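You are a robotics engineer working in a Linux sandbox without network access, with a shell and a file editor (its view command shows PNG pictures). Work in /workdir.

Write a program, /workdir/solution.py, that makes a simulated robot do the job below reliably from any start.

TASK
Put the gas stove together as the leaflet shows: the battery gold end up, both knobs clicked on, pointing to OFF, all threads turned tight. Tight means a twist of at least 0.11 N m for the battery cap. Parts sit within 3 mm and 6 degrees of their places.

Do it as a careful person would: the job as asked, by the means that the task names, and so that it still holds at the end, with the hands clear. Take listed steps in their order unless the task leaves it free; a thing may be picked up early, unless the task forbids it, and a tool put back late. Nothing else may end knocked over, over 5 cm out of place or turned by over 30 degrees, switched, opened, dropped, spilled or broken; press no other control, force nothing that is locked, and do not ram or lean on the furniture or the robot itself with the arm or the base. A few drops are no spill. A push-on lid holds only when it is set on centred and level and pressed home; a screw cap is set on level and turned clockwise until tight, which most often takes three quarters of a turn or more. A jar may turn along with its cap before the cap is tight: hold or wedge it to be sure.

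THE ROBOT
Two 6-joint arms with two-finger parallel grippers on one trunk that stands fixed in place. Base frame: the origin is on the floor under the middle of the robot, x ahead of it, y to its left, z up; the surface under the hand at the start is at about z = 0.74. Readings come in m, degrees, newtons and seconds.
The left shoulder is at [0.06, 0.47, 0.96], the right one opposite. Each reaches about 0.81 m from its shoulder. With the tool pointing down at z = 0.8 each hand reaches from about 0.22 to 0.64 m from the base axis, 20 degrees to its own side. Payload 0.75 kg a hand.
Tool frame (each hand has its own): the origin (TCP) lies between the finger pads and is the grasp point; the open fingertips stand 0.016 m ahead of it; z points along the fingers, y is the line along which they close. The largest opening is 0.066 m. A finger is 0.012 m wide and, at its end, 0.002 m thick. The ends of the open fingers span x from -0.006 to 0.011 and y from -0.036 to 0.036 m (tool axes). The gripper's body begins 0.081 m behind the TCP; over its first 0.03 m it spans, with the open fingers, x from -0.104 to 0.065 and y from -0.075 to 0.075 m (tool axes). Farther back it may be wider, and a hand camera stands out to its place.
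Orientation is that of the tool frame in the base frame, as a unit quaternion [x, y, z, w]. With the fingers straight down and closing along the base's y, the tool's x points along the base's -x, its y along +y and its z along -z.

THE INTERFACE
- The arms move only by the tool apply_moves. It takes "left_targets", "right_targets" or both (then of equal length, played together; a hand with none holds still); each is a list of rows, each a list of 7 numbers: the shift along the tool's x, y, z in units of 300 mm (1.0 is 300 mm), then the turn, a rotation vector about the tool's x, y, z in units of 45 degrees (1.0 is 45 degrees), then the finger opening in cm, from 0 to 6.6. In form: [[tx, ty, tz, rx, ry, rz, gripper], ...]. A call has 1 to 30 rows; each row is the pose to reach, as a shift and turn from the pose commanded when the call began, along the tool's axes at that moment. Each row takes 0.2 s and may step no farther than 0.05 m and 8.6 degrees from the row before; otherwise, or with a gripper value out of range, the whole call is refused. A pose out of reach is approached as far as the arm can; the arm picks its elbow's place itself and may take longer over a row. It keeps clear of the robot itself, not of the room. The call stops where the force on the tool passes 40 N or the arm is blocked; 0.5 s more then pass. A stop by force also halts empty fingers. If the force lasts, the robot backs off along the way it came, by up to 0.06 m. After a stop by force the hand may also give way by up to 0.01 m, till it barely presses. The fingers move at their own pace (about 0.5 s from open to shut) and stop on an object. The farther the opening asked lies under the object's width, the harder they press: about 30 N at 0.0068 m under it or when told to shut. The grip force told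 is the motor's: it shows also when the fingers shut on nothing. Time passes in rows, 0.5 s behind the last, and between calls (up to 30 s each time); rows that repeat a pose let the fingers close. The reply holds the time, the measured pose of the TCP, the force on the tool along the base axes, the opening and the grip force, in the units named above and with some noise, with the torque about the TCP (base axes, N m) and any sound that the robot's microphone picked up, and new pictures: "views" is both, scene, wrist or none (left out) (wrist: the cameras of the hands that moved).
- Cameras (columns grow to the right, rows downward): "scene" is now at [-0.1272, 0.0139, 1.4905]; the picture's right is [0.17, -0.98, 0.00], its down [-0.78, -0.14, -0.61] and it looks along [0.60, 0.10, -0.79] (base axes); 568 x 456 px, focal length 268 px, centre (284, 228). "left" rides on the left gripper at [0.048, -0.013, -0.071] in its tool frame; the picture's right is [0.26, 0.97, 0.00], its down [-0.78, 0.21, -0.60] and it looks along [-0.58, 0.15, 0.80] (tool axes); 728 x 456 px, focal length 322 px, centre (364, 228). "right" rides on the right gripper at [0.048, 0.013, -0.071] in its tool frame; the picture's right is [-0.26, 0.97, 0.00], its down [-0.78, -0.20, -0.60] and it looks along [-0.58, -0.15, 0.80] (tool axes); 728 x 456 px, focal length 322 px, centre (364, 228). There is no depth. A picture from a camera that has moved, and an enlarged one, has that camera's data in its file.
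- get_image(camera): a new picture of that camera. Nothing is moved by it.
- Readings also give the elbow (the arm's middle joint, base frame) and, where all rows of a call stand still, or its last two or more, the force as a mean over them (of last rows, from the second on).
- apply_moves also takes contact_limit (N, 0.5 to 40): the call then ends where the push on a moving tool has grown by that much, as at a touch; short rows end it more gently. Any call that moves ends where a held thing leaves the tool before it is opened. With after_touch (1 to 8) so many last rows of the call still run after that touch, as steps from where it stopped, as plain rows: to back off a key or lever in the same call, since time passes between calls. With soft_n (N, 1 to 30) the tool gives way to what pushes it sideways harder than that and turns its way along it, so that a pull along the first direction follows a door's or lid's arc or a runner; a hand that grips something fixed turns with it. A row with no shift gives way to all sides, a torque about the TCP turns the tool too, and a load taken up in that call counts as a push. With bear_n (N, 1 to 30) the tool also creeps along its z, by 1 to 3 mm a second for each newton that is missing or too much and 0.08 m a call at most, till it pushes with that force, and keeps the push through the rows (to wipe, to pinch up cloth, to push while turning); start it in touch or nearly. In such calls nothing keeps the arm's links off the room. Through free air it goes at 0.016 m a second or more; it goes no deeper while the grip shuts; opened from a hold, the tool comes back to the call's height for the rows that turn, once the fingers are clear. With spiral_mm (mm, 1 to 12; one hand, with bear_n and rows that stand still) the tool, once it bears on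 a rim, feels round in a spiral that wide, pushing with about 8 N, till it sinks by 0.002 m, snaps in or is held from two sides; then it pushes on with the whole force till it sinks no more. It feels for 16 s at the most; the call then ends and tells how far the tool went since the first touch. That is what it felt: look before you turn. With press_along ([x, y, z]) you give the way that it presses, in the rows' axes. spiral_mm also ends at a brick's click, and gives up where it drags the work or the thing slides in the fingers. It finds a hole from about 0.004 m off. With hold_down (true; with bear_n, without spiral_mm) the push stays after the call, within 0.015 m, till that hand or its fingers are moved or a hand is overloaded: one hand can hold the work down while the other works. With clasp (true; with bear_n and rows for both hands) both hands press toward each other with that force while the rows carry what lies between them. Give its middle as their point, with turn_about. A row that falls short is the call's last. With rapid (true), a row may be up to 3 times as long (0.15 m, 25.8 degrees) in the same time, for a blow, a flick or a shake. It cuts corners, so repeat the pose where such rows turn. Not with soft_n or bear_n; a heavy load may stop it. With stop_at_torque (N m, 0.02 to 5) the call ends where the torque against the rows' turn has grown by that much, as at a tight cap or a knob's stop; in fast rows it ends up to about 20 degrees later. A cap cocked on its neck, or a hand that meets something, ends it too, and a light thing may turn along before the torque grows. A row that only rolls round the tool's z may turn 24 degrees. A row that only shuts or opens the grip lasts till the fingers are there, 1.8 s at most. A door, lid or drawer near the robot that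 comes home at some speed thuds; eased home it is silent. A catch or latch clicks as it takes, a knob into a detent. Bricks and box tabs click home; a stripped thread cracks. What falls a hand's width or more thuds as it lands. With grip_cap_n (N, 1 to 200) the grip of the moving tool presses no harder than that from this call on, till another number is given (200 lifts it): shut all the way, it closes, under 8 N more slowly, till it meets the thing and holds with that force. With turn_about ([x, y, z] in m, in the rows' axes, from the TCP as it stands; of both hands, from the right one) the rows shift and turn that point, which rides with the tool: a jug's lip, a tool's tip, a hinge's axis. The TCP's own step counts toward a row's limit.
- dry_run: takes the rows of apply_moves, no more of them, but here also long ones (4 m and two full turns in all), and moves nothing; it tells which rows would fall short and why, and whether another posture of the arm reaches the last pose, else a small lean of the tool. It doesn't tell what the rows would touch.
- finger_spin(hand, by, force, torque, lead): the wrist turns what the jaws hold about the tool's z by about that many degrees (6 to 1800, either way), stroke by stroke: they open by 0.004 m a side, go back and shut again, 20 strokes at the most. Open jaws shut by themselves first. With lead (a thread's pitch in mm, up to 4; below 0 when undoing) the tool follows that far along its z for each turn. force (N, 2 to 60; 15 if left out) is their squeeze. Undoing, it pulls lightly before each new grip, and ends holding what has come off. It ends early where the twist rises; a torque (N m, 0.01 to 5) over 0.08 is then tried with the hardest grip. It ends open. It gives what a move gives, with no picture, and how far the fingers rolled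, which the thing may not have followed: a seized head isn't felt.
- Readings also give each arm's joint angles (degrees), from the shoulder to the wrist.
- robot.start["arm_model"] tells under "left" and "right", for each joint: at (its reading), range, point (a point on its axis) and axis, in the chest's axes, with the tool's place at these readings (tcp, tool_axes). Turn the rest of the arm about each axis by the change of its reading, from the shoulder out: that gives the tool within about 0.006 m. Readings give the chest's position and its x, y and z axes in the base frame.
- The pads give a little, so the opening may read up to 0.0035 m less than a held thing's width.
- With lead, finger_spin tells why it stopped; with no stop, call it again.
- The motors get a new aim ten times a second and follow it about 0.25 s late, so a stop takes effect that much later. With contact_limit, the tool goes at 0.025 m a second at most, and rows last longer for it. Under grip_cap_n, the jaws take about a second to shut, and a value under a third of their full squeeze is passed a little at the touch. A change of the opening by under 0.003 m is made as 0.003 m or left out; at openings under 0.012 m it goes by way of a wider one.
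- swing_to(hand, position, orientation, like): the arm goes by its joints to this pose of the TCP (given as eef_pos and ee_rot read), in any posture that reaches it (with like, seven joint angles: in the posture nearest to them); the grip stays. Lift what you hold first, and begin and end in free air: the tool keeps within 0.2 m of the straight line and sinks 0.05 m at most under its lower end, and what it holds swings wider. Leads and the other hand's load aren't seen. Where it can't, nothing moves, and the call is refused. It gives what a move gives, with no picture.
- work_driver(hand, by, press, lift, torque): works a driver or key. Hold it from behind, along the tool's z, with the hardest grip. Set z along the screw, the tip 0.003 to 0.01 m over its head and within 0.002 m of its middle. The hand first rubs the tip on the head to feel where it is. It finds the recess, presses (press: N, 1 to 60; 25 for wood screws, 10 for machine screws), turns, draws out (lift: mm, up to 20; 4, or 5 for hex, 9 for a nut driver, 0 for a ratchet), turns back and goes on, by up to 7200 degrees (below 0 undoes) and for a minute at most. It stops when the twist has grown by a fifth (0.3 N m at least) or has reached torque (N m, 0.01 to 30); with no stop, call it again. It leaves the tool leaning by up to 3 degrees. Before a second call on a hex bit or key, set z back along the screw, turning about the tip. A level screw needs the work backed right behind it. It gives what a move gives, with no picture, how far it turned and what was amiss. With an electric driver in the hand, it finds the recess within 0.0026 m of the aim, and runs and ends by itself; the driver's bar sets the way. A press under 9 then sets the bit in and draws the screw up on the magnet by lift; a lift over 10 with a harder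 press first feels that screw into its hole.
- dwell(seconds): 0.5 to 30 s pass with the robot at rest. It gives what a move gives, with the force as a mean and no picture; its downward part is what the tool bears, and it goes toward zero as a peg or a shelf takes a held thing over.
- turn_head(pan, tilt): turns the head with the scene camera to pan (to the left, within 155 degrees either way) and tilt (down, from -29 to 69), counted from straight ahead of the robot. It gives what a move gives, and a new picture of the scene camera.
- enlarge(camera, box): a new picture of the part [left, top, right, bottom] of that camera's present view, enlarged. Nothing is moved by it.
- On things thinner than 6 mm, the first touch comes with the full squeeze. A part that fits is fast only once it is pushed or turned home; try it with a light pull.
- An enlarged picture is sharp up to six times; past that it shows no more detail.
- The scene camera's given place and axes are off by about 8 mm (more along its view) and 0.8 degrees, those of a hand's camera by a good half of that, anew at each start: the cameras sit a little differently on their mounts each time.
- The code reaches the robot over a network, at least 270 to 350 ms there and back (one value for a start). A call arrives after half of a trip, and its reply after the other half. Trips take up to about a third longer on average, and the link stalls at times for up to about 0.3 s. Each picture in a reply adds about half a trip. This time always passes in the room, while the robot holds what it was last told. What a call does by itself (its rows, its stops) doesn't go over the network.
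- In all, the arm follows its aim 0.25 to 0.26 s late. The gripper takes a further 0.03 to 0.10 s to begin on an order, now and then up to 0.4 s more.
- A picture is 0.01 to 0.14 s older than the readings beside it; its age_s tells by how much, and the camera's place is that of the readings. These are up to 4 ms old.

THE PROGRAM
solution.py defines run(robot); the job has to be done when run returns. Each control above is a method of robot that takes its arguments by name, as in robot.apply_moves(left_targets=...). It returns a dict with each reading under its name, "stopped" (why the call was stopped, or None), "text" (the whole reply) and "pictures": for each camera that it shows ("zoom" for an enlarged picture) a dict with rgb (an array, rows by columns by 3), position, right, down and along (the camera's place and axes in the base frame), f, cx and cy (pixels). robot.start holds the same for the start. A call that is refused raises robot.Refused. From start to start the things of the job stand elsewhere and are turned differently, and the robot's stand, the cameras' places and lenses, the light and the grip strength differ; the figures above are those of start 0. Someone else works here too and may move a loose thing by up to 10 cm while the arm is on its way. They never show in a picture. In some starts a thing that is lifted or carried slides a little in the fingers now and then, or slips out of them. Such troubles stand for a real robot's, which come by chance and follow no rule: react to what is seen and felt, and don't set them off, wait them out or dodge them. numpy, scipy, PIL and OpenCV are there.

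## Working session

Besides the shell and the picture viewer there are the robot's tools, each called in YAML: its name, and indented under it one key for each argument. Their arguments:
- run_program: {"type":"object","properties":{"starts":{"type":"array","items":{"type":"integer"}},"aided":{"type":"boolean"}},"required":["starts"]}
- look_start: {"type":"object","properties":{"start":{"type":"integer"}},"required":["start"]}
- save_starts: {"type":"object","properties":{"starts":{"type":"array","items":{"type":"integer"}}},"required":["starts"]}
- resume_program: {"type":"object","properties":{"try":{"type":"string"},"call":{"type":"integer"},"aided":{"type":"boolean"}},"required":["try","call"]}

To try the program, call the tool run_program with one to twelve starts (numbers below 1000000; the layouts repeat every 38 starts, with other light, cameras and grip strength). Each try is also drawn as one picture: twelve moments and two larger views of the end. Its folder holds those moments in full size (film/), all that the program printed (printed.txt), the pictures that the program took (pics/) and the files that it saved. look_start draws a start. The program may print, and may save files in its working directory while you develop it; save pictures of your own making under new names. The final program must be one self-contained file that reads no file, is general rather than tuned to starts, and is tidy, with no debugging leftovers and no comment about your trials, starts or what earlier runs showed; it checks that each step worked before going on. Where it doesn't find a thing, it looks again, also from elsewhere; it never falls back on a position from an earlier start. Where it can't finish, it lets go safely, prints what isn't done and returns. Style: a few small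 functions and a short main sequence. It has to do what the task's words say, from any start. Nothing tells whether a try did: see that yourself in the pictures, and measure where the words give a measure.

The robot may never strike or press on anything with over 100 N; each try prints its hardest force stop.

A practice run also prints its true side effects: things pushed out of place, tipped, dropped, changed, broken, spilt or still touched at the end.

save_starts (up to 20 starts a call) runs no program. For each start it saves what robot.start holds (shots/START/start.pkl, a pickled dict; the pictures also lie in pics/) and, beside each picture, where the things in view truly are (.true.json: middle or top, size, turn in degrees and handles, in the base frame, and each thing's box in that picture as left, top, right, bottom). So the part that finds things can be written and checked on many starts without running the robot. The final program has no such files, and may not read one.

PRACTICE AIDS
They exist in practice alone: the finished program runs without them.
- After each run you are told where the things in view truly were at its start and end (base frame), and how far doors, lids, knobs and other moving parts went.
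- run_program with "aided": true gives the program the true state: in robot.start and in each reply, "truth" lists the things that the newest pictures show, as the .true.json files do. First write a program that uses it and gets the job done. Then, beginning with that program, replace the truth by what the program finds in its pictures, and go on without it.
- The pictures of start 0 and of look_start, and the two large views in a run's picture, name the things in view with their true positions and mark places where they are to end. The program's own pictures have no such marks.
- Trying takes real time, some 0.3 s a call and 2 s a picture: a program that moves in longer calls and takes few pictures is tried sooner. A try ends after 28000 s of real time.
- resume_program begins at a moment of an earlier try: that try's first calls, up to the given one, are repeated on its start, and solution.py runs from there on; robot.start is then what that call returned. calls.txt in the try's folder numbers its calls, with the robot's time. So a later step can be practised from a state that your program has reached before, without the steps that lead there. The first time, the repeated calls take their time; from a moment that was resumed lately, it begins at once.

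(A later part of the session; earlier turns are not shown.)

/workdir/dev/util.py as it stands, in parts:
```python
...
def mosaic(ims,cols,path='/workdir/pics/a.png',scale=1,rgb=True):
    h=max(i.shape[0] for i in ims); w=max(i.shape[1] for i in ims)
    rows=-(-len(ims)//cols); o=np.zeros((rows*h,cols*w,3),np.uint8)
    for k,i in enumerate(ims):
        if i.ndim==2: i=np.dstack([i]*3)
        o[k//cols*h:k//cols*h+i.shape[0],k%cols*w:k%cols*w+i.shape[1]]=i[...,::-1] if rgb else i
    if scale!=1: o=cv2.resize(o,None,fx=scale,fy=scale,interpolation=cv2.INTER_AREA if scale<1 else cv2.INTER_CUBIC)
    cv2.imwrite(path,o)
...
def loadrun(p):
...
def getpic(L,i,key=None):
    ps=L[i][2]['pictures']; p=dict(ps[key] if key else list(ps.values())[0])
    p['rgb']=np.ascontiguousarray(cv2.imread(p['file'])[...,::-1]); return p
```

run_program:
  starts: [84,85,86,87,88,89,90,91]
  aided: true

```text
start 84: the program ran to its end; ended at 975 s after 546 calls; force stops 0; side effects: none; picture: runs/012_start84/film.png
truly, at the start (base frame, m): drip ring middle [0.372, -0.476, 0.748], turned -104.0 degrees; large burner base middle [0.27, -0.177, 0.752], turned -103.0 degrees; large flame ring middle [0.305, -0.314, 0.749], turned 173.0 degrees; large burner cap middle [0.267, -0.064, 0.748], turned 91.0 degrees; pan support middle [0.668, -0.391, 0.772], turned -5.0 degrees; drip ring middle [0.495, 0.504, 0.748], turned 155.0 degrees; small burner base middle [0.374, 0.358, 0.752], turned 19.0 degrees; small flame ring middle [0.264, 0.454, 0.749], turned 172.0 degrees; small burner cap middle [0.246, 0.113, 0.748], turned -141.0 degrees; pan support middle [0.765, 0.39, 0.772], turned -131.0 degrees; igniter battery middle [0.258, 0.178, 0.765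], turned -94.0 degrees; stove knob middle [0.218, 0.023, 0.754], turned -95.0 degrees; stove knob middle [0.286, 0.034, 0.754], turned 84.0 degrees; battery cap middle [0.497, -0.34, 0.752], turned -151.0 degrees; gas stove middle [0.465, 0.039, 0.785], turned -90.0 degrees
truly, at the end (base frame, m): drip ring middle [0.491, -0.085, 0.818], turned -32.0 degrees; large burner base middle [0.49, 0.184, 0.826], turned -47.0 degrees; large flame ring middle [0.49, 0.183, 0.84], turned -129.0 degrees; large burner cap middle [0.49, 0.183, 0.857], turned 174.0 degrees; pan support middle [0.491, -0.085, 0.835], turned 0.0 degrees; drip ring middle [0.491, 0.185, 0.818], turned 129.0 degrees; small burner base middle [0.49, -0.085, 0.826], turned 45.0 degrees; small flame ring middle [0.491, -0.085, 0.84], turned -151.0 degrees; small burner cap middle [0.49, -0.085, 0.85], turned 144.0 degrees; pan support middle [0.491, 0.184, 0.835], turned 180.0 degrees; stove knob middle [0.365, -0.011, 0.824], turned -91.0 degrees; stove knob middle [0.365, 0.111, 0.824], turned -92.0 degrees; battery cap middle [0.535, 0.05, 0.822], turned -166.0 degrees
large burner cap: stopped in row 5 (left hand): the held thing left the tool; the commanded pose is now the measured one
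The stove is put together.

start 85: the program ran to its end; ended at 1137 s after 642 calls; force stops 0; side effects: none; picture: runs/012_start85/film.png
truly, at the start (base frame, m): drip ring middle [0.522, -0.378, 0.748], turned -90.0 degrees; large burner base middle [0.542, -0.52, 0.752], turned 96.0 degrees; large flame ring middle [0.369, -0.298, 0.749], turned -144.0 degrees; large burner cap middle [0.38, -0.205, 0.748], turned -85.0 degrees; pan support middle [0.725, -0.444, 0.772], turned 29.0 degrees; drip ring middle [0.526, 0.481, 0.748], turned -112.0 degrees; small burner base middle [0.452, 0.323, 0.752], turned 39.0 degrees; small flame ring middle [0.378, 0.434, 0.749], turned -90.0 degrees; small burner cap middle [0.368, 0.278, 0.748], turned 44.0 degrees; pan support middle [0.731, 0.39, 0.772], turned 167.0 degrees; igniter battery middle [0.389, 0.094, 0.765], turned -40.0 degrees; stove knob middle [0.369, -0.038, 0.754], turned 12.0 degrees; stove knob middle [0.376, 0.029, 0.754], turned 117.0 degrees; battery cap middle [0.364, -0.142, 0.752], turned 83.0 degrees; gas stove middle [0.565, -0.011, 0.785], turned -90.0 degrees
truly, at the end (base frame, m): drip ring middle [0.589, -0.134, 0.818], turned -40.0 degrees; large burner base middle [0.59, 0.135, 0.826], turned 168.0 degrees; large flame ring middle [0.589, 0.135, 0.84], turned -81.0 degrees; large burner cap middle [0.589, 0.134, 0.85], turned -29.0 degrees; pan support middle [0.591, -0.134, 0.835], turned 90.0 degrees; drip ring middle [0.589, 0.136, 0.818], turned -176.0 degrees; small burner base middle [0.59, -0.136, 0.826], turned 25.0 degrees; small flame ring middle [0.59, -0.136, 0.84], turned -149.0 degrees; small burner cap middle [0.59, -0.136,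 0.85], turned 11.0 degrees; pan support middle [0.589, 0.135, 0.835], turned 90.0 degrees; stove knob middle [0.465, -0.061, 0.824], turned -91.0 degrees; stove knob middle [0.465, 0.061, 0.824], turned -91.0 degrees; battery cap middle [0.635, 0.0, 0.822], turned 58.0 degrees
large flame ring: the fingers did not close on it
The stove is put together.

start 86: the program ran to its end; ended at 1112 s after 600 calls; force stops 0; side effects: none; picture: runs/012_start86/film.png
truly, at the start (base frame, m): drip ring middle [0.439, -0.386, 0.748], turned -79.0 degrees; large burner base middle [0.273, -0.265, 0.752], turned 69.0 degrees; large flame ring middle [0.447, -0.527, 0.749], turned 18.0 degrees; large burner cap middle [0.291, -0.433, 0.748], turned -57.0 degrees; pan support middle [0.639, -0.422, 0.772], turned -104.0 degrees; drip ring middle [0.351, 0.385, 0.748], turned -2.0 degrees; small burner base middle [0.38, 0.503, 0.752], turned -112.0 degrees; small flame ring middle [0.285, 0.51, 0.749], turned 3.0 degrees; small burner cap middle [0.253, 0.231, 0.748], turned 134.0 degrees; pan support middle [0.618, 0.401, 0.772], turned 98.0 degrees; igniter battery middle [0.24, 0.099, 0.765], turned 12.0 degrees; stove knob middle [0.265, -0.023, 0.754], turned 58.0 degrees; stove knob middle [0.24, 0.042, 0.754], turned 13.0 degrees; battery cap middle [0.292, -0.092, 0.752], turned -96.0 degrees; gas stove middle [0.465, -0.011, 0.785], turned -90.0 degrees
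truly, at the end (base frame, m): drip ring middle [0.49, -0.135, 0.818], turned -40.0 degrees; large burner base middle [0.49, 0.135, 0.826], turned 161.0 degrees; large flame ring middle [0.49, 0.135, 0.84], turned 99.0 degrees; large burner cap middle [0.49, 0.135, 0.85], turned -81.0 degrees; pan support middle [0.491, -0.136, 0.835], turned -90.0 degrees; drip ring middle [0.491, 0.134, 0.818], turned -25.0 degrees; small burner base middle [0.491, -0.135, 0.826], turned -144.0 degrees; small flame ring middle [0.491, -0.135, 0.84], turned -171.0 degrees; small burner cap middle [0.491, -0.135, 0.85], turned 171.0 degrees; pan support middle [0.489, 0.137, 0.835], turned 90.0 degrees; stove knob middle [0.365, -0.061, 0.824], turned -91.0 degrees; stove knob middle [0.365, 0.061, 0.824], turned -90.0 degrees; battery cap middle [0.535, 0.0, 0.822], turned -91.0 degrees
The stove is put together.

start 87: the program ran to its end; ended at 1035 s after 544 calls; force stops 0; side effects: none; picture: runs/012_start87/film.png
truly, at the start (base frame, m): drip ring middle [0.427, -0.372, 0.748], turned -71.0 degrees; large burner base middle [0.262, -0.246, 0.752], turned -170.0 degrees; large flame ring middle [0.266, -0.343, 0.749], turned -60.0 degrees; large burner cap middle [0.241, -0.167, 0.748], turned -95.0 degrees; pan support middle [0.669, -0.385, 0.772], turned -135.0 degrees; drip ring middle [0.479, 0.482, 0.748], turned -30.0 degrees; small burner base middle [0.293, 0.4, 0.752], turned -65.0 degrees; small flame ring middle [0.283, 0.532, 0.749], turned -65.0 degrees; small burner cap middle [0.245, 0.149, 0.748], turned 0.0 degrees; pan support middle [0.719, 0.531, 0.772], turned 162.0 degrees; igniter battery middle [0.353, 0.355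, 0.765], turned -92.0 degrees; stove knob middle [0.262, -0.014, 0.754], turned -48.0 degrees; stove knob middle [0.266, 0.072, 0.754], turned 89.0 degrees; battery cap middle [0.256, -0.094, 0.752], turned -132.0 degrees; gas stove middle [0.465, 0.039, 0.785], turned -90.0 degrees
truly, at the end (base frame, m): drip ring middle [0.491, -0.084, 0.818], turned -13.0 degrees; large burner base middle [0.49, 0.185, 0.826], turned -125.0 degrees; large flame ring middle [0.489, 0.184, 0.84], turned 31.0 degrees; large burner cap middle [0.49, 0.184, 0.85], turned 179.0 degrees; pan support middle [0.491, -0.084, 0.835], turned -90.0 degrees; drip ring middle [0.491, 0.185, 0.818], turned -49.0 degrees; small burner base middle [0.491, -0.085, 0.826], turned -38.0 degrees; small flame ring middle [0.49, -0.085, 0.84], turned 153.0 degrees; small burner cap middle [0.49, -0.085, 0.85], turned -60.0 degrees; pan support middle [0.491, 0.185, 0.835], turned 90.0 degrees; stove knob middle [0.365, -0.011, 0.824], turned -89.0 degrees; stove knob middle [0.365, 0.111, 0.824], turned -91.0 degrees; battery cap middle [0.535, 0.05, 0.822], turned -83.0 degrees
small burner cap: it does not go in
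The stove is put together.

start 88: the program ran to its end; ended at 1078 s after 585 calls; force stops 0; side effects: none; picture: runs/012_start88/film.png
truly, at the start (base frame, m): drip ring middle [0.456, -0.485, 0.748], turned 10.0 degrees; large burner base middle [0.334, -0.321, 0.752], turned -172.0 degrees; large flame ring middle [0.314, -0.412, 0.749], turned 91.0 degrees; large burner cap middle [0.337, -0.208, 0.748], turned 76.0 degrees; pan support middle [0.659, -0.421, 0.772], turned -102.0 degrees; drip ring middle [0.425, 0.497, 0.748], turned -172.0 degrees; small burner base middle [0.374, 0.306, 0.752], turned -141.0 degrees; small flame ring middle [0.282, 0.417, 0.749], turned -90.0 degrees; small burner cap middle [0.302, 0.177, 0.748], turned -7.0 degrees; pan support middle [0.747, 0.409, 0.772], turned 65.0 degrees; igniter battery middle [0.317, 0.105, 0.765], turned 126.0 degrees; stove knob middle [0.295, -0.038, 0.754], turned 149.0 degrees; stove knob middle [0.335, 0.029, 0.754], turned -104.0 degrees; battery cap middle [0.323, -0.105, 0.752], turned -115.0 degrees; gas stove middle [0.515, -0.011, 0.785], turned -90.0 degrees
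truly, at the end (base frame, m): drip ring middle [0.542, -0.135, 0.818], turned 63.0 degrees; large burner base middle [0.539, 0.135, 0.826], turned -158.0 degrees; large flame ring middle [0.539, 0.135, 0.84], turned -179.0 degrees; large burner cap middle [0.54, 0.135, 0.85], turned 132.0 degrees; pan support middle [0.54, -0.137, 0.835], turned -90.0 degrees; drip ring middle [0.539, 0.136, 0.818], turned 122.0 degrees; small burner base middle [0.54, -0.134, 0.826], turned -152.0 degrees; small flame ring middle [0.54, -0.135, 0.84], turned 125.0 degrees; small burner cap middle [0.54, -0.135, 0.85], turned -72.0 degrees; pan support middle [0.542, 0.133, 0.835], turned 0.0 degrees; stove knob middle [0.415, -0.061, 0.824], turned -90.0 degrees; stove knob middle [0.415, 0.061, 0.824], turned -91.0 degrees; battery cap middle [0.585, 0.0, 0.822], turned -130.0 degrees
The stove is put together.

start 89: the program ran to its end; ended at 1094 s after 587 calls; force stops 0; side effects: none; picture: runs/012_start89/film.png
truly, at the start (base frame, m): drip ring middle [0.468, -0.373, 0.748], turned -82.0 degrees; large burner base middle [0.463, -0.515, 0.752], turned -58.0 degrees; large flame ring middle [0.319, -0.367, 0.749], turned 167.0 degrees; large burner cap middle [0.299, -0.196, 0.748], turned -36.0 degrees; pan support middle [0.724, -0.415, 0.772], turned -96.0 degrees; drip ring middle [0.456, 0.369, 0.748], turned -157.0 degrees; small burner base middle [0.324, 0.313, 0.752], turned 67.0 degrees; small flame ring middle [0.624, 0.32, 0.749], turned -36.0 degrees; small burner cap middle [0.333, 0.175, 0.748], turned 152.0 degrees; pan support middle [0.782, 0.31, 0.772], turned -169.0 degrees; igniter battery middle [0.333, 0.117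, 0.765], turned 174.0 degrees; stove knob middle [0.311, -0.048, 0.754], turned 156.0 degrees; stove knob middle [0.336, 0.028, 0.754], turned 15.0 degrees; battery cap middle [0.293, -0.121, 0.752], turned -83.0 degrees; gas stove middle [0.515, -0.011, 0.785], turned -90.0 degrees
truly, at the end (base frame, m): drip ring middle [0.54, -0.135, 0.818], turned -58.0 degrees; large burner base middle [0.54, 0.134, 0.826], turned 19.0 degrees; large flame ring middle [0.54, 0.133, 0.84], turned -50.0 degrees; large burner cap middle [0.54, 0.132, 0.85], turned -13.0 degrees; pan support middle [0.541, -0.134, 0.835], turned -90.0 degrees; drip ring middle [0.541, 0.134, 0.818], turned -179.0 degrees; small burner base middle [0.54, -0.135, 0.826], turned 88.0 degrees; small flame ring middle [0.541, -0.135, 0.84], turned -75.0 degrees; small burner cap middle [0.541, -0.135, 0.85], turned 104.0 degrees; pan support middle [0.538, 0.134, 0.835], turned 180.0 degrees; stove knob middle [0.415, -0.061, 0.824], turned -91.0 degrees; stove knob middle [0.415, 0.061, 0.824], turned -89.0 degrees; battery cap middle [0.585, 0.0, 0.822], turned -75.0 degrees
The stove is put together.

start 90: the program ran to its end; ended at 1097 s after 577 calls; force stops 0; side effects: none; picture: runs/012_start90/film.png
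truly, at the start (base frame, m): drip ring middle [0.488, -0.407, 0.748], turned -92.0 degrees; large burner base middle [0.379, -0.553, 0.752], turned 119.0 degrees; large flame ring middle [0.324, -0.386, 0.749], turned 84.0 degrees; large burner cap middle [0.333, -0.265, 0.748], turned -125.0 degrees; pan support middle [0.68, -0.5, 0.772], turned 4.0 degrees; drip ring middle [0.448, 0.34, 0.748], turned -84.0 degrees; small burner base middle [0.305, 0.473, 0.752], turned 46.0 degrees; small flame ring middle [0.416, 0.463, 0.749], turned 7.0 degrees; small burner cap middle [0.338, 0.144, 0.748], turned -57.0 degrees; pan support middle [0.794, 0.324, 0.772], turned 129.0 degrees; igniter battery middle [0.312, 0.29, 0.765], turned -125.0 degrees; stove knob middle [0.321, 0.234, 0.754], turned 72.0 degrees; stove knob middle [0.289, -0.025, 0.754], turned -16.0 degrees; battery cap middle [0.315, -0.134, 0.752], turned 31.0 degrees; gas stove middle [0.515, -0.061, 0.785], turned -90.0 degrees
truly, at the end (base frame, m): drip ring middle [0.54, -0.184, 0.818], turned -96.0 degrees; large burner base middle [0.539, 0.084, 0.826], turned 121.0 degrees; large flame ring middle [0.539, 0.084, 0.84], turned -2.0 degrees; large burner cap middle [0.538, 0.084, 0.85], turned -22.0 degrees; pan support middle [0.541, -0.186, 0.835], turned 90.0 degrees; drip ring middle [0.539, 0.085, 0.818], turned -131.0 degrees; small burner base middle [0.54, -0.185, 0.826], turned 11.0 degrees; small flame ring middle [0.54, -0.184, 0.84], turned -41.0 degrees; small burner cap middle [0.54, -0.184, 0.85], turned -5.0 degrees; pan support middle [0.541, 0.084, 0.835], turned 90.0 degrees; stove knob middle [0.415, 0.011, 0.824], turned -89.0 degrees; stove knob middle [0.415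, -0.112, 0.824], turned -89.0 degrees; battery cap middle [0.585, -0.05, 0.822], turned -29.0 degrees
battery cap: it is no longer as it was seen
large flame ring: stopped in row 4 (right hand): the held thing left the tool; the commanded pose is now the measured one
large flame ring: stopped in row 3 (right hand): the held thing left the tool; the commanded pose is now the measured one
small burner cap: the fingers did not close on it
The stove is put together.

start 91: the program ran to its end; ended at 1103 s after 626 calls; force stops 0; side effects: none; picture: runs/012_start91/film.png
truly, at the start (base frame, m): drip ring middle [0.556, -0.371, 0.748], turned -174.0 degrees; large burner base middle [0.369, -0.506, 0.752], turned -76.0 degrees; large flame ring middle [0.372, -0.353, 0.749], turned -91.0 degrees; large burner cap middle [0.386, -0.195, 0.748], turned -19.0 degrees; pan support middle [0.742, -0.336, 0.772], turned 10.0 degrees; drip ring middle [0.489, 0.458, 0.748], turned 84.0 degrees; small burner base middle [0.368, 0.392, 0.752], turned -146.0 degrees; small flame ring middle [0.403, 0.604, 0.749], turned 62.0 degrees; small burner cap middle [0.38, 0.269, 0.748], turned -16.0 degrees; pan support middle [0.705, 0.509, 0.772], turned -137.0 degrees; igniter battery middle [0.329, 0.044, 0.765], turned 171.0 degrees; stove knob middle [0.386, 0.048, 0.754], turned 147.0 degrees; stove knob middle [0.358, 0.157, 0.754], turned 156.0 degrees; battery cap middle [0.363, -0.037, 0.752], turned -6.0 degrees; gas stove middle [0.565, 0.039, 0.785], turned -90.0 degrees
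truly, at the end (base frame, m): drip ring middle [0.591, -0.085, 0.818], turned -103.0 degrees; large burner base middle [0.59, 0.184, 0.826], turned -29.0 degrees; large flame ring middle [0.59, 0.183, 0.84], turned -22.0 degrees; large burner cap middle [0.386, -0.195, 0.748], turned -19.0 degrees; pan support middle [0.742, -0.336, 0.772], turned 10.0 degrees; drip ring middle [0.591, 0.184, 0.818], turned 42.0 degrees; small burner base middle [0.59, -0.085, 0.826], turned 110.0 degrees; small burner cap middle [0.38, 0.269, 0.748], turned -16.0 degrees; pan support middle [0.705, 0.509, 0.772], turned -137.0 degrees; stove knob middle [0.386, 0.048, 0.754], turned 147.0 degrees; stove knob middle [0.358, 0.157, 0.754], turned 156.0 degrees; battery cap middle [0.635, 0.05, 0.822], turned -16.0 degrees
large base: stopped in row 6 (left hand): the held thing left the tool; the commanded pose is now the measured one
large flame ring: the fingers did not close on it
small flame ring: stopped in row 10 (right hand): the held thing left the tool; the commanded pose is now the measured one
small flame ring: it is nowhere to be seen
small flame ring: it is nowhere to be seen
small flame ring: it is nowhere to be seen
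small flame ring: it is nowhere to be seen
small flame ring: it is nowhere to be seen
small flame ring: it is nowhere to be seen
Stopped, as the small flame ring could not be fitted. Not done: small flame ring, large burner cap, small burner cap, pan support, pan support, knob, knob
```

```bash
cd /workdir && f(){ grep -v settle runs/012_start$1/notes.txt | sed 's/  */ /g' | grep -B$2 -A$3 -m$4 "$5" | cut -c1-150; echo ======; }; f 84 4 14 1 STOPPED; f 91 4 4 2 STOPPED; f 90 3 4 2 STOPPED
```

```text
[370] TRUE [1. 0. 0.05] 0 -151.0
[370] plan large burner cap left direct 0.8 (0, 0, 0) 0 [266.47 -62.23 740. ] -24 [490.16 186.5 842. ] -33
[372] inspect large burner cap 0.93 [ 0.38 -0.69 1.88] turn 0.0
[379] gripped 0.043 [-0.56 -0.09 -1.3 ]
[380] STOPPED stopped in row 5 (left hand): the held thing left the tool; the commanded pose is now the measured one
[380] TROUBLE large burner cap stopped in row 5 (left hand): the held thing left the tool; the commanded pose is now the measured one
[391] stove moved [-0.05 -0.03 -0. ] -0.0085
[391] lost large burner cap 0.0
[391] at seat large burner cap 0.0 [-4.01 9.78 -0. ] 3.67
[391] found large burner cap 1.0 [282.44 -12.18 740. ]
[391] plan large burner cap left direct 2.8 (0, 0, 0) 20 [282.44 -12.18 740. ] 40 [490.13 186.47 842. ] -33
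[393] inspect large burner cap 0.98 [ 1.99 -0.91 -2.7 ] turn 0.0
[402] gripped 0.0427 [ 0.85 -0.39 0.45]
[404] held 0.94 [-0.62 0.69 -0.65] [-0.66 1.92 0. ]
[404] seat [-0.32 0.44 -0.14]
[408] down [ 0.92 -1.25 1.53] [-0.8 1.4 5.2]
[414] sits large burner cap 1.0 [ 1.56 -1.69 -0. ] lean 0.47 turn -0.0 [ 0.09 -0.02 0.05]
[414] TRUE [-0. -2. 7.] 180 174.0
[414] plan small burner cap right direct 2.2 (0, 0, 0) 20 [246.02 115.28 739.99] 117 [489.64 -83.53 842. ] 42
======
[263] put [1.5 0.41 0.71] [-3.6 -6.3 3.8]
[267] plan large base left direct 0.5 (0, 0, 0) 20 [355.52 -69.47 740. ] -61 [585.53 185.52 814. ] -28
[270] inspect large base 0.78 [0.87 2.85 0.38] turn 0.0
[277] gripped 0.0573 [-0.62 1. -1.26]
[278] STOPPED stopped in row 6 (left hand): the held thing left the tool; the commanded pose is now the measured one
[278] TROUBLE large base stopped in row 6 (left hand): the held thing left the tool; the commanded pose is now the measured one
[289] stove moved [-0. -0.01 0. ] 0.0129
[289] plan large base left direct 1.1 (0, 0, 0) 30 [359.1 -66.98 740.02] -61 [585.5 185.52 814. ] -28
[291] inspect large base 0.81 [-0.62 1.43 0.64] turn 0.0
--
[436] put [-1.03 -1.12 1.61] [-4.9 6.3 0.7]
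[440] plan small flame ring right direct 1.7 (0, 0, 0) 30 [355.54 -9.53 740. ] 27 [585.56 -84.47 831.2 ] 36
[443] inspect small flame ring 0.93 [-0.15 -2.52 0.2 ] turn -0.0
[449] gripped 0.0552 [-0.06 0.49 0.47]
[450] STOPPED stopped in row 10 (right hand): the held thing left the tool; the commanded pose is now the measured one
[450] TROUBLE small flame ring stopped in row 10 (right hand): the held thing left the tool; the commanded pose is now the measured one
[461] stove moved [ 0. -0.01 -0. ] 0.001
[461] lost small flame ring 0.0
[461] at seat small flame ring 0.0 [-21.72 -1.48 -0.01] 2.06
======
[306] plan large flame ring right direct 4.0 (0, 0, 0.023) 45 [ 317.04 -390.35 739.98] -43 [530.12 81.6 831.2 ] 65
[308] inspect large flame ring 0.95 [-2.91 0.9 -0.22] turn 0.0
[316] gripped 0.0254 [ 1.9 -0.23 2.29]
[317] STOPPED stopped in row 4 (right hand): the held thing left the tool; the commanded pose is now the measured one
[317] TROUBLE large flame ring stopped in row 4 (right hand): the held thing left the tool; the commanded pose is now the measured one
[325] stove moved [-0.05 -0.24 0. ] -0.0484
[325] plan large flame ring right direct 4.8 (0, 0, -0.023) 45 [ 318.51 -385.05 739.97] 78 [530.18 81.35 831.2 ] 35
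[328] inspect large flame ring 0.94 [-1.84 1.91 -0.88] turn 0.0
--
[338] held 0.26 [-0.79 0.4 -0.46] [-0.26 0.82 0. ]
[338] seat [0. 0. 0.]
[344] down [2.24 0.84 7.14] [-3.5 -2.2 6.3]
[345] STOPPED stopped in row 3 (right hand): the held thing left the tool; the commanded pose is now the measured one
[345] TROUBLE large flame ring stopped in row 3 (right hand): the held thing left the tool; the commanded pose is now the measured one
[353] stove moved [ 0. 0. -0.] -0.0018
[353] lost large flame ring 0.0
[353] at seat large flame ring 0.83 [ 0.08 -0.12 -0.01] 0.82
======
```

View /workdir/runs/012_start91/film.png

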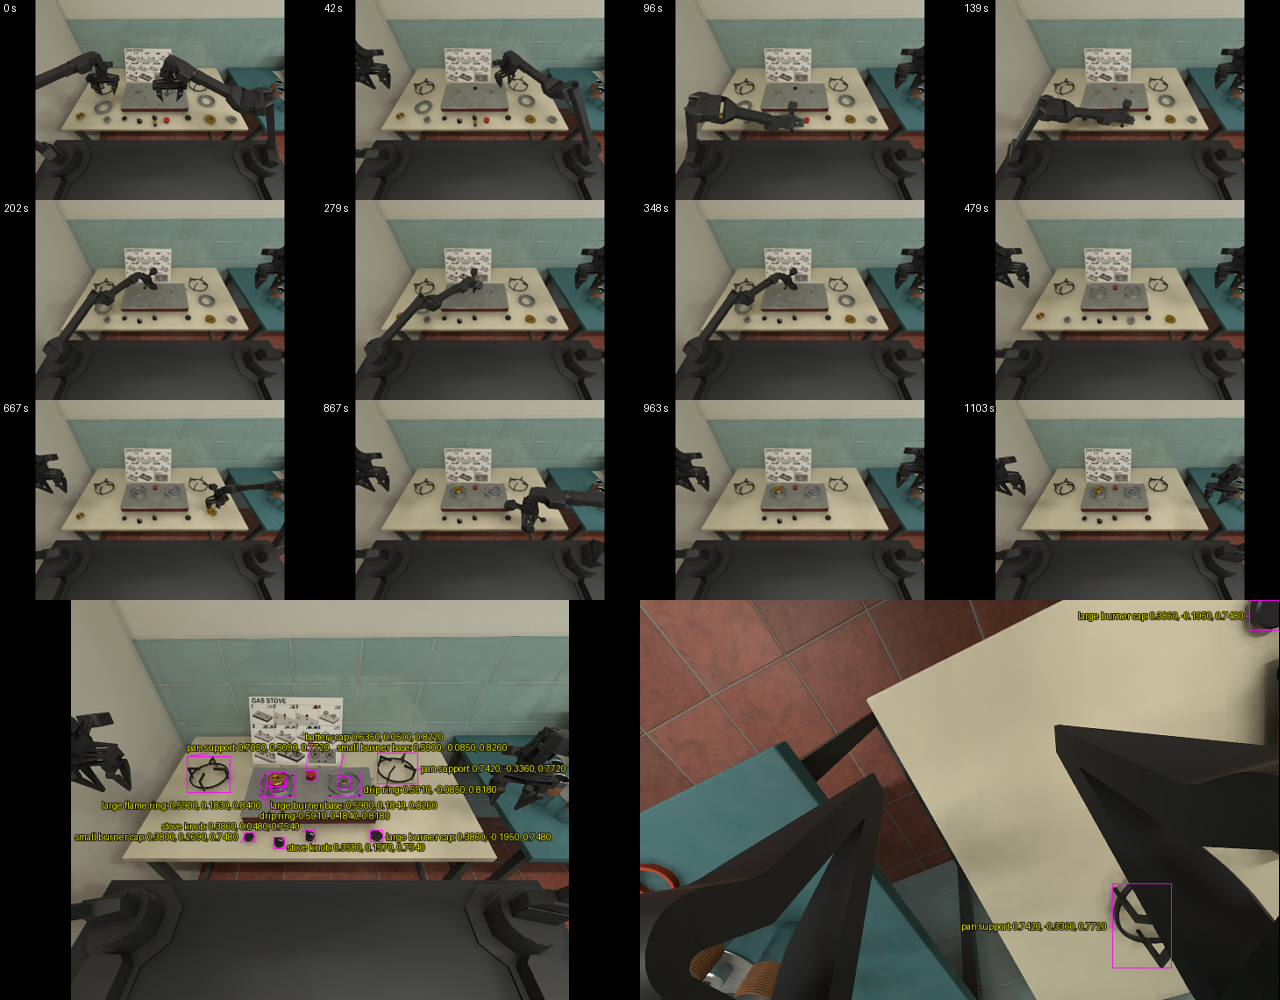

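```bash
cd /workdir && export OMP_NUM_THREADS=1 && cat dev/util.py && python - <<'E'
exec(open('/workdir/dev/util.py').read())
L=loadrun('/workdir/runs/012_start91')
for i in range(449,len(L)):
    n,kw,r=L[i]
    t=[(np.round(t['centre'],3).tolist(),t['tilt']) for t in r.get('truth',[]) if t['name']=='small flame ring']
    if i<456 or t: print(i,n,r.get('t'),r.get('right_eef_pos'),r.get('right_width'),t,[l for l in r['text'].split('\n') if 'heard' in l])
print(np.round(L[450][1]['right_targets'],2)[:14,:3]*300)
ims=[getpic(L,i)['rgb'] for i in range(453,462) if L[i][0]=='enlarge']
mosaic([cv2.resize(i,None,fx=.75,fy=.75,interpolation=cv2.INTER_AREA) for i in ims],3)
E
```

```text
exec(open('/workdir/dev/base.py').read())
import glob, json, os, sys
np.set_printoptions(suppress=True,linewidth=200,precision=2)
def load(p): return pickle.load(open(glob.glob(p)[-1]+'/log.pkl','rb'))
def rectify(pic,c,z,half=(.16,.28),res=.0005):
    X,Y=np.meshgrid(np.arange(half[0],-half[0],-res),np.arange(half[1],-half[1],-res),indexing='ij')
    uv=proj(pic,np.stack([X+c[0],Y+c[1],0*X+z],-1)).astype(np.float32)
    return cv2.remap(pic['rgb'],uv[...,0]-.5,uv[...,1]-.5,cv2.INTER_CUBIC)
def mosaic(ims,cols,path='/workdir/pics/a.png',scale=1,rgb=True):
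    h=max(i.shape[0] for i in ims); w=max(i.shape[1] for i in ims)
    rows=-(-len(ims)//cols); o=np.zeros((rows*h,cols*w,3),np.uint8)
    for k,i in enumerate(ims):
        if i.ndim==2: i=np.dstack([i]*3)
        o[k//cols*h:k//cols*h+i.shape[0],k%cols*w:k%cols*w+i.shape[1]]=i[...,::-1] if rgb else i
    if scale!=1: o=cv2.resize(o,None,fx=scale,fy=scale,interpolation=cv2.INTER_AREA if scale<1 else cv2.INTER_CUBIC)
    cv2.imwrite(path,o)
import zlib
def loadrun(p):
    d=sorted(glob.glob(p if '/' in p else '/workdir/runs/'+p))[-1]
    L=pickle.load(open(d+'/log.pkl','rb')); idx={}
    cache=d+'/crc.pkl'
    if os.path.exists(cache): idx=pickle.load(open(cache,'rb'))
    else:
        for f in glob.glob(d+'/pics/*.png'):
            idx[zlib.crc32(np.ascontiguousarray(cv2.imread(f)[...,::-1]).tobytes())]=f
        try: pickle.dump(idx,open(cache,'wb'))
        except OSError: pass
    for n,kw,r in L:
        for p in r['pictures'].values(): p['file']=idx.get(p['crc'])
    return L
def getpic(L,i,key=None):
    ps=L[i][2]['pictures']; p=dict(ps[key] if key else list(ps.values())[0])
    p['rgb']=np.ascontiguousarray(cv2.imread(p['file'])[...,::-1]); return p
449 apply_moves 784.9 [0.3553, -0.0144, 0.7642] 0.0552 [([0.36, -0.011, 0.749], 0)] []
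450 apply_moves 788.1 [0.4694, -0.0511, 0.8843] 0.0471 [([0.203, -0.109, 0.055], 178)] ['heard: thud']
451 apply_moves 789.5 [0.4694, -0.0511, 0.8844] 0.0471 [([0.204, -0.109, 0.055], 180)] []
452 apply_moves 790.6 [0.4694, -0.0511, 0.8844] 0.0471 [([0.204, -0.109, 0.055], 180)] []
453 apply_moves 792.2 [0.4704, -0.0504, 0.885] 0.0611 [([0.204, -0.109, 0.055], 180)] []
454 apply_moves 794.0 [0.4733, -0.0496, 0.9451] 0.0611 [([0.204, -0.109, 0.055], 180)] []
455 apply_moves 799.2 [0.3027, -0.4704, 1.1326] 0.0611 [([0.204, -0.109, 0.055], 180)] []
456 enlarge None None None [([0.204, -0.109, 0.055], 180)] []
457 enlarge None None None [([0.204, -0.109, 0.055], 180)] []
458 enlarge None None None [([0.204, -0.109, 0.055], 180)] []
459 enlarge None None None [([0.204, -0.109, 0.055], 180)] []
460 enlarge None None None [([0.204, -0.109, 0.055], 180)] []
461 enlarge None None None [([0.204, -0.109, 0.055], 180)] []
462 apply_moves 808.1 [0.3027, -0.4705, 1.1342] 0.0611 [([0.204, -0.109, 0.055], 180)] []
463 get_image None None None [([0.204, -0.109, 0.055], 180)] []
464 apply_moves 812.5 [0.3026, -0.4707, 1.1346] 0.0611 [([0.204, -0.109, 0.055], 180)] []
465 apply_moves 816.2 [0.1771, -0.2212, 0.982] 0.0611 [([0.204, -0.109, 0.055], 180)] []
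466 get_image None None None [([0.204, -0.109, 0.055], 180)] []
467 apply_moves 820.5 [0.305, -0.4712, 1.1294] 0.0611 [([0.204, -0.109, 0.055], 180)] []
468 apply_moves 823.4 [0.3052, -0.4713, 1.1297] 0.0611 [([0.204, -0.109, 0.055], 180)] []
469 get_image None None None [([0.204, -0.109, 0.055], 180)] []
470 apply_moves 827.0 [0.3052, -0.4716, 1.1301] 0.0611 [([0.204, -0.109, 0.055], 180)] []
471 apply_moves 830.0 [0.2997, -0.3319, 0.9823] 0.0611 [([0.204, -0.109, 0.055], 180)] []
472 get_image None None None [([0.204, -0.109, 0.055], 180)] []
473 apply_moves 833.3 [0.3018, -0.4715, 1.1326] 0.0611 [([0.204, -0.109, 0.055], 180)] []
474 apply_moves 835.7 [0.3018, -0.4715, 1.133] 0.0611 [([0.204, -0.109, 0.055], 180)] []
475 get_image None None None [([0.204, -0.109, 0.055], 180)] []
476 apply_moves 838.8 [0.3021, -0.4718, 1.1334] 0.0611 [([0.204, -0.109, 0.055], 180)] []
477 apply_moves 841.4 [0.3346, -0.515, 0.9794] 0.0611 [([0.204, -0.109, 0.055], 180)] []
478 get_image None None None [([0.204, -0.109, 0.055], 180)] []
479 apply_moves 843.3 [0.3344, -0.515, 0.9791] 0.0611 [([0.204, -0.109, 0.055], 180)] []
480 apply_moves 844.5 [0.3343, -0.5151, 0.979] 0.0611 [([0.204, -0.109, 0.055], 180)] []
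481 apply_moves 846.0 [0.3343, -0.5156, 0.9787] 0.066 [([0.204, -0.109, 0.055], 180)] []
482 apply_moves 847.1 [0.339, -0.5164, 0.9786] 0.066 [([0.204, -0.109, 0.055], 180)] []
483 apply_moves 849.7 [0.3023, -0.472, 1.1326] 0.066 [([0.204, -0.109, 0.055], 180)] []
484 enlarge None None None [([0.204, -0.109, 0.055], 180)] []
485 enlarge None None None [([0.204, -0.109, 0.055], 180)] []
486 enlarge None None None [([0.204, -0.109, 0.055], 180)] []
487 enlarge None None None [([0.204, -0.109, 0.055], 180)] []
488 enlarge None None None [([0.204, -0.109, 0.055], 180)] []
489 enlarge None None None [([0.204, -0.109, 0.055], 180)] []
490 apply_moves 858.6 [0.3024, -0.4714, 1.1341] 0.066 [([0.204, -0.109, 0.055], 180)] []
491 get_image None None None [([0.204, -0.109, 0.055], 180)] []
492 apply_moves 862.9 [0.3024, -0.4713, 1.1346] 0.066 [([0.204, -0.109, 0.055], 180)] []
493 apply_moves 866.7 [0.177, -0.2226, 0.9828] 0.066 [([0.204, -0.109, 0.055], 180)] []
494 get_image None None None [([0.204, -0.109, 0.055], 180)] []
495 apply_moves 871.0 [0.3049, -0.4694, 1.1288] 0.066 [([0.204, -0.109, 0.055], 180)] []
496 apply_moves 873.8 [0.3051, -0.4696, 1.1293] 0.066 [([0.204, -0.109, 0.055], 180)] []
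497 get_image None None None [([0.204, -0.109, 0.055], 180)] []
498 apply_moves 877.5 [0.3053, -0.4698, 1.1296] 0.066 [([0.204, -0.109, 0.055], 180)] []
499 apply_moves 880.5 [0.2996, -0.3326, 0.9828] 0.066 [([0.204, -0.109, 0.055], 180)] []
500 get_image None None None [([0.204, -0.109, 0.055], 180)] []
501 apply_moves 883.8 [0.3021, -0.4706, 1.1318] 0.066 [([0.204, -0.109, 0.055], 180)] []
502 apply_moves 886.1 [0.3022, -0.4707, 1.1323] 0.066 [([0.204, -0.109, 0.055], 180)] []
503 get_image None None None [([0.204, -0.109, 0.055], 180)] []
504 apply_moves 889.3 [0.3021, -0.4708, 1.1327] 0.066 [([0.204, -0.109, 0.055], 180)] []
505 apply_moves 891.9 [0.3349, -0.5158, 0.9787] 0.066 [([0.204, -0.109, 0.055], 180)] []
506 get_image None None None [([0.204, -0.109, 0.055], 180)] []
507 apply_moves 893.7 [0.3347, -0.5159, 0.9784] 0.066 [([0.204, -0.109, 0.055], 180)] []
508 apply_moves 894.9 [0.3346, -0.5159, 0.9782] 0.066 [([0.204, -0.109, 0.055], 180)] []
509 apply_moves 896.3 [0.3346, -0.5158, 0.978] 0.066 [([0.204, -0.109, 0.055], 180)] []
510 apply_moves 897.3 [0.3393, -0.5167, 0.9775] 0.066 [([0.204, -0.109, 0.055], 180)] []
511 apply_moves 899.9 [0.3026, -0.4718, 1.1329] 0.066 [([0.204, -0.109, 0.055], 180)] []
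512 enlarge None None None [([0.204, -0.109, 0.055], 180)] []
513 enlarge None None None [([0.204, -0.109, 0.055], 180)] []
514 enlarge None None None [([0.204, -0.109, 0.055], 180)] []
515 enlarge None None None [([0.204, -0.109, 0.055], 180)] []
516 enlarge None None None [([0.204, -0.109, 0.055], 180)] []
517 enlarge None None None [([0.204, -0.109, 0.055], 180)] []
518 apply_moves 908.6 [0.3026, -0.4717, 1.1342] 0.066 [([0.204, -0.109, 0.055], 180)] []
519 get_image None None None [([0.204, -0.109, 0.055], 180)] []
520 apply_moves 912.9 [0.3026, -0.4716, 1.1347] 0.066 [([0.204, -0.109, 0.055], 180)] []
521 apply_moves 916.7 [0.177, -0.2227, 0.9823] 0.066 [([0.204, -0.109, 0.055], 180)] []
522 get_image None None None [([0.204, -0.109, 0.055], 180)] []
523 apply_moves 921.0 [0.3047, -0.471, 1.1283] 0.066 [([0.204, -0.109, 0.055], 180)] []
524 apply_moves 923.8 [0.305, -0.4711, 1.1291] 0.066 [([0.204, -0.109, 0.055], 180)] []
525 get_image None None None [([0.204, -0.109, 0.055], 180)] []
526 apply_moves 927.5 [0.3053, -0.4712, 1.1294] 0.066 [([0.204, -0.109, 0.055], 180)] []
527 apply_moves 930.4 [0.3, -0.3322, 0.9825] 0.066 [([0.204, -0.109, 0.055], 180)] []
528 get_image None None None [([0.204, -0.109, 0.055], 180)] []
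529 apply_moves 933.8 [0.3027, -0.4719, 1.1321] 0.066 [([0.204, -0.109, 0.055], 180)] []
530 apply_moves 936.1 [0.3023, -0.4719, 1.1328] 0.066 [([0.204, -0.109, 0.055], 180)] []
531 get_image None None None [([0.204, -0.109, 0.055], 180)] []
532 apply_moves 939.2 [0.3025, -0.472, 1.1335] 0.066 [([0.204, -0.109, 0.055], 180)] []
533 apply_moves 941.9 [0.3345, -0.5149, 0.9795] 0.066 [([0.204, -0.109, 0.055], 180)] []
534 get_image None None None [([0.204, -0.109, 0.055], 180)] []
535 apply_moves 943.8 [0.3344, -0.515, 0.9791] 0.066 [([0.204, -0.109, 0.055], 180)] []
536 apply_moves 945.0 [0.3343, -0.515, 0.979] 0.066 [([0.204, -0.109, 0.055], 180)] []
537 apply_moves 946.3 [0.3343, -0.5149, 0.9787] 0.066 [([0.204, -0.109, 0.055], 180)] []
538 apply_moves 947.3 [0.3391, -0.5156, 0.9794] 0.066 [([0.204, -0.109, 0.055], 180)] []
539 apply_moves 949.9 [0.3027, -0.4725, 1.1322] 0.066 [([0.204, -0.109, 0.055], 180)] []
540 enlarge None None None [([0.204, -0.109, 0.055], 180)] []
541 enlarge None None None [([0.204, -0.109, 0.055], 180)] []
542 enlarge None None None [([0.204, -0.109, 0.055], 180)] []
543 enlarge None None None [([0.204, -0.109, 0.055], 180)] []
544 enlarge None None None [([0.204, -0.109, 0.055], 180)] []
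545 enlarge None None None [([0.204, -0.109, 0.055], 180)] []
546 apply_moves 958.8 [0.3029, -0.4722, 1.1336] 0.066 [([0.204, -0.109, 0.055], 180)] []
547 get_image None None None [([0.204, -0.109, 0.055], 180)] []
548 apply_moves 963.1 [0.3028, -0.4721, 1.134] 0.066 [([0.204, -0.109, 0.055], 180)] []
549 apply_moves 966.9 [0.1764, -0.2223, 0.9817] 0.066 [([0.204, -0.109, 0.055], 180)] []
550 get_image None None None [([0.204, -0.109, 0.055], 180)] []
551 apply_moves 971.2 [0.3039, -0.4712, 1.1292] 0.066 [([0.204, -0.109, 0.055], 180)] []
552 apply_moves 974.0 [0.3041, -0.4713, 1.1295] 0.066 [([0.204, -0.109, 0.055], 180)] []
553 get_image None None None [([0.204, -0.109, 0.055], 180)] []
554 apply_moves 977.6 [0.304, -0.4715, 1.1298] 0.066 [([0.204, -0.109, 0.055], 180)] []
555 apply_moves 980.6 [0.2989, -0.332, 0.9835] 0.066 [([0.204, -0.109, 0.055], 180)] []
556 get_image None None None [([0.204, -0.109, 0.055], 180)] []
557 apply_moves 983.9 [0.302, -0.4719, 1.1321] 0.066 [([0.204, -0.109, 0.055], 180)] []
558 apply_moves 986.5 [0.3021, -0.4721, 1.133] 0.066 [([0.204, -0.109, 0.055], 180)] []
559 get_image None None None [([0.204, -0.109, 0.055], 180)] []
560 apply_moves 989.6 [0.3021, -0.4722, 1.1335] 0.066 [([0.204, -0.109, 0.055], 180)] []
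561 apply_moves 992.2 [0.3341, -0.5143, 0.9795] 0.066 [([0.204, -0.109, 0.055], 180)] []
562 get_image None None None [([0.204, -0.109, 0.055], 180)] []
563 apply_moves 994.1 [0.3339, -0.5143, 0.9792] 0.066 [([0.204, -0.109, 0.055], 180)] []
564 apply_moves 995.3 [0.3338, -0.5144, 0.9791] 0.066 [([0.204, -0.109, 0.055], 180)] []
565 apply_moves 996.7 [0.3333, -0.5144, 0.9789] 0.066 [([0.204, -0.109, 0.055], 180)] []
566 apply_moves 997.7 [0.3375, -0.5146, 0.9788] 0.066 [([0.204, -0.109, 0.055], 180)] []
567 apply_moves 1000.2 [0.3018, -0.472, 1.1331] 0.066 [([0.204, -0.109, 0.055], 180)] []
568 enlarge None None None [([0.204, -0.109, 0.055], 180)] []
569 enlarge None None None [([0.204, -0.109, 0.055], 180)] []
570 enlarge None None None [([0.204, -0.109, 0.055], 180)] []
571 enlarge None None None [([0.204, -0.109, 0.055], 180)] []
572 enlarge None None None [([0.204, -0.109, 0.055], 180)] []
573 enlarge None None None [([0.204, -0.109, 0.055], 180)] []
574 apply_moves 1009.2 [0.3018, -0.4713, 1.1345] 0.066 [([0.204, -0.109, 0.055], 180)] []
575 get_image None None None [([0.204, -0.109, 0.055], 180)] []
576 apply_moves 1013.5 [0.3018, -0.4712, 1.1349] 0.066 [([0.204, -0.109, 0.055], 180)] []
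577 apply_moves 1017.3 [0.1765, -0.2225, 0.9816] 0.066 [([0.204, -0.109, 0.055], 180)] []
578 get_image None None None [([0.204, -0.109, 0.055], 180)] []
579 apply_moves 1021.6 [0.306, -0.4699, 1.1296] 0.066 [([0.204, -0.109, 0.055], 180)] []
580 apply_moves 1024.4 [0.3062, -0.47, 1.1299] 0.066 [([0.204, -0.109, 0.055], 180)] []
581 get_image None None None [([0.204, -0.109, 0.055], 180)] []
582 apply_moves 1028.0 [0.3062, -0.47, 1.1302] 0.066 [([0.204, -0.109, 0.055], 180)] []
583 apply_moves 1031.0 [0.2995, -0.3326, 0.9824] 0.066 [([0.204, -0.109, 0.055], 180)] []
584 get_image None None None [([0.204, -0.109, 0.055], 180)] []
585 apply_moves 1034.3 [0.3027, -0.4711, 1.133] 0.066 [([0.204, -0.109, 0.055], 180)] []
586 apply_moves 1036.7 [0.3028, -0.4711, 1.1335] 0.066 [([0.204, -0.109, 0.055], 180)] []
587 get_image None None None [([0.204, -0.109, 0.055], 180)] []
588 apply_moves 1039.8 [0.3027, -0.4712, 1.1338] 0.066 [([0.204, -0.109, 0.055], 180)] []
589 apply_moves 1042.4 [0.3344, -0.5144, 0.9791] 0.066 [([0.204, -0.109, 0.055], 180)] []
590 get_image None None None [([0.204, -0.109, 0.055], 180)] []
591 apply_moves 1044.3 [0.3342, -0.5144, 0.9788] 0.066 [([0.204, -0.109, 0.055], 180)] []
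592 apply_moves 1045.5 [0.334, -0.5145, 0.9787] 0.066 [([0.204, -0.109, 0.055], 180)] []
593 apply_moves 1046.9 [0.3339, -0.5144, 0.9784] 0.066 [([0.204, -0.109, 0.055], 180)] []
594 apply_moves 1047.9 [0.3383, -0.5146, 0.9778] 0.066 [([0.204, -0.109, 0.055], 180)] []
595 apply_moves 1050.5 [0.3019, -0.471, 1.1328] 0.066 [([0.204, -0.109, 0.055], 180)] []
596 enlarge None None None [([0.204, -0.109, 0.055], 180)] []
597 enlarge None None None [([0.204, -0.109, 0.055], 180)] []
598 enlarge None None None [([0.204, -0.109, 0.055], 180)] []
599 enlarge None None None [([0.204, -0.109, 0.055], 180)] []
600 enlarge None None None [([0.204, -0.109, 0.055], 180)] []
601 enlarge None None None [([0.204, -0.109, 0.055], 180)] []
602 apply_moves 1059.3 [0.3023, -0.4709, 1.1348] 0.066 [([0.204, -0.109, 0.055], 180)] []
603 get_image None None None [([0.204, -0.109, 0.055], 180)] []
604 apply_moves 1063.6 [0.3023, -0.4708, 1.1353] 0.066 [([0.204, -0.109, 0.055], 180)] []
605 apply_moves 1067.4 [0.1773, -0.2223, 0.9814] 0.066 [([0.204, -0.109, 0.055], 180)] []
606 get_image None None None [([0.204, -0.109, 0.055], 180)] []
607 apply_moves 1071.7 [0.3046, -0.4694, 1.1291] 0.066 [([0.204, -0.109, 0.055], 180)] []
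608 apply_moves 1074.4 [0.3048, -0.4696, 1.1296] 0.066 [([0.204, -0.109, 0.055], 180)] []
609 get_image None None None [([0.204, -0.109, 0.055], 180)] []
610 apply_moves 1078.1 [0.3052, -0.4695, 1.1301] 0.066 [([0.204, -0.109, 0.055], 180)] []
611 apply_moves 1081.1 [0.2989, -0.3319, 0.9822] 0.066 [([0.204, -0.109, 0.055], 180)] []
612 get_image None None None [([0.204, -0.109, 0.055], 180)] []
613 apply_moves 1084.4 [0.3021, -0.4706, 1.1335] 0.066 [([0.204, -0.109, 0.055], 180)] []
614 apply_moves 1086.8 [0.3021, -0.4709, 1.134] 0.066 [([0.204, -0.109, 0.055], 180)] []
615 get_image None None None [([0.204, -0.109, 0.055], 180)] []
616 apply_moves 1089.9 [0.3021, -0.471, 1.1345] 0.066 [([0.204, -0.109, 0.055], 180)] []
617 apply_moves 1092.5 [0.3334, -0.5145, 0.9798] 0.066 [([0.204, -0.109, 0.055], 180)] []
618 get_image None None None [([0.204, -0.109, 0.055], 180)] []
619 apply_moves 1094.3 [0.3334, -0.5146, 0.9794] 0.066 [([0.204, -0.109, 0.055], 180)] []
620 apply_moves 1095.5 [0.3331, -0.5145, 0.9792] 0.066 [([0.204, -0.109, 0.055], 180)] []
621 apply_moves 1096.9 [0.3329, -0.5145, 0.979] 0.066 [([0.204, -0.109, 0.055], 180)] []
622 apply_moves 1097.9 [0.3368, -0.5144, 0.9795] 0.066 [([0.204, -0.109, 0.055], 180)] []
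623 apply_moves 1099.3 [0.3373, -0.5143, 0.9798] 0.066 [([0.204, -0.109, 0.055], 180)] []
624 apply_moves 1100.5 [0.3374, -0.5145, 0.9799] 0.066 [([0.204, -0.109, 0.055], 180)] []
625 apply_moves 1101.9 [0.3376, -0.5146, 0.9801] 0.066 [([0.204, -0.109, 0.055], 180)] []
626 apply_moves 1102.9 [0.3416, -0.5147, 0.9798] 0.066 [([0.204, -0.109, 0.055], 180)] []
[[ -21.    3.  -36.]
 [ -39.    3.  -63.]
 [ -54.    3.  -87.]
 [ -69.    6. -114.]
 [ -75.  -12.  -96.]
 [ -90.  -30.  -90.]
 [-102.  -45.  -84.]
 [-117.  -63.  -75.]
 [-129.  -78.  -69.]
 [-144.  -93.  -63.]
 [-159. -111.  -54.]
 [-171. -126.  -48.]
 [-186. -144.  -42.]
 [-198. -159.  -36.]]
```

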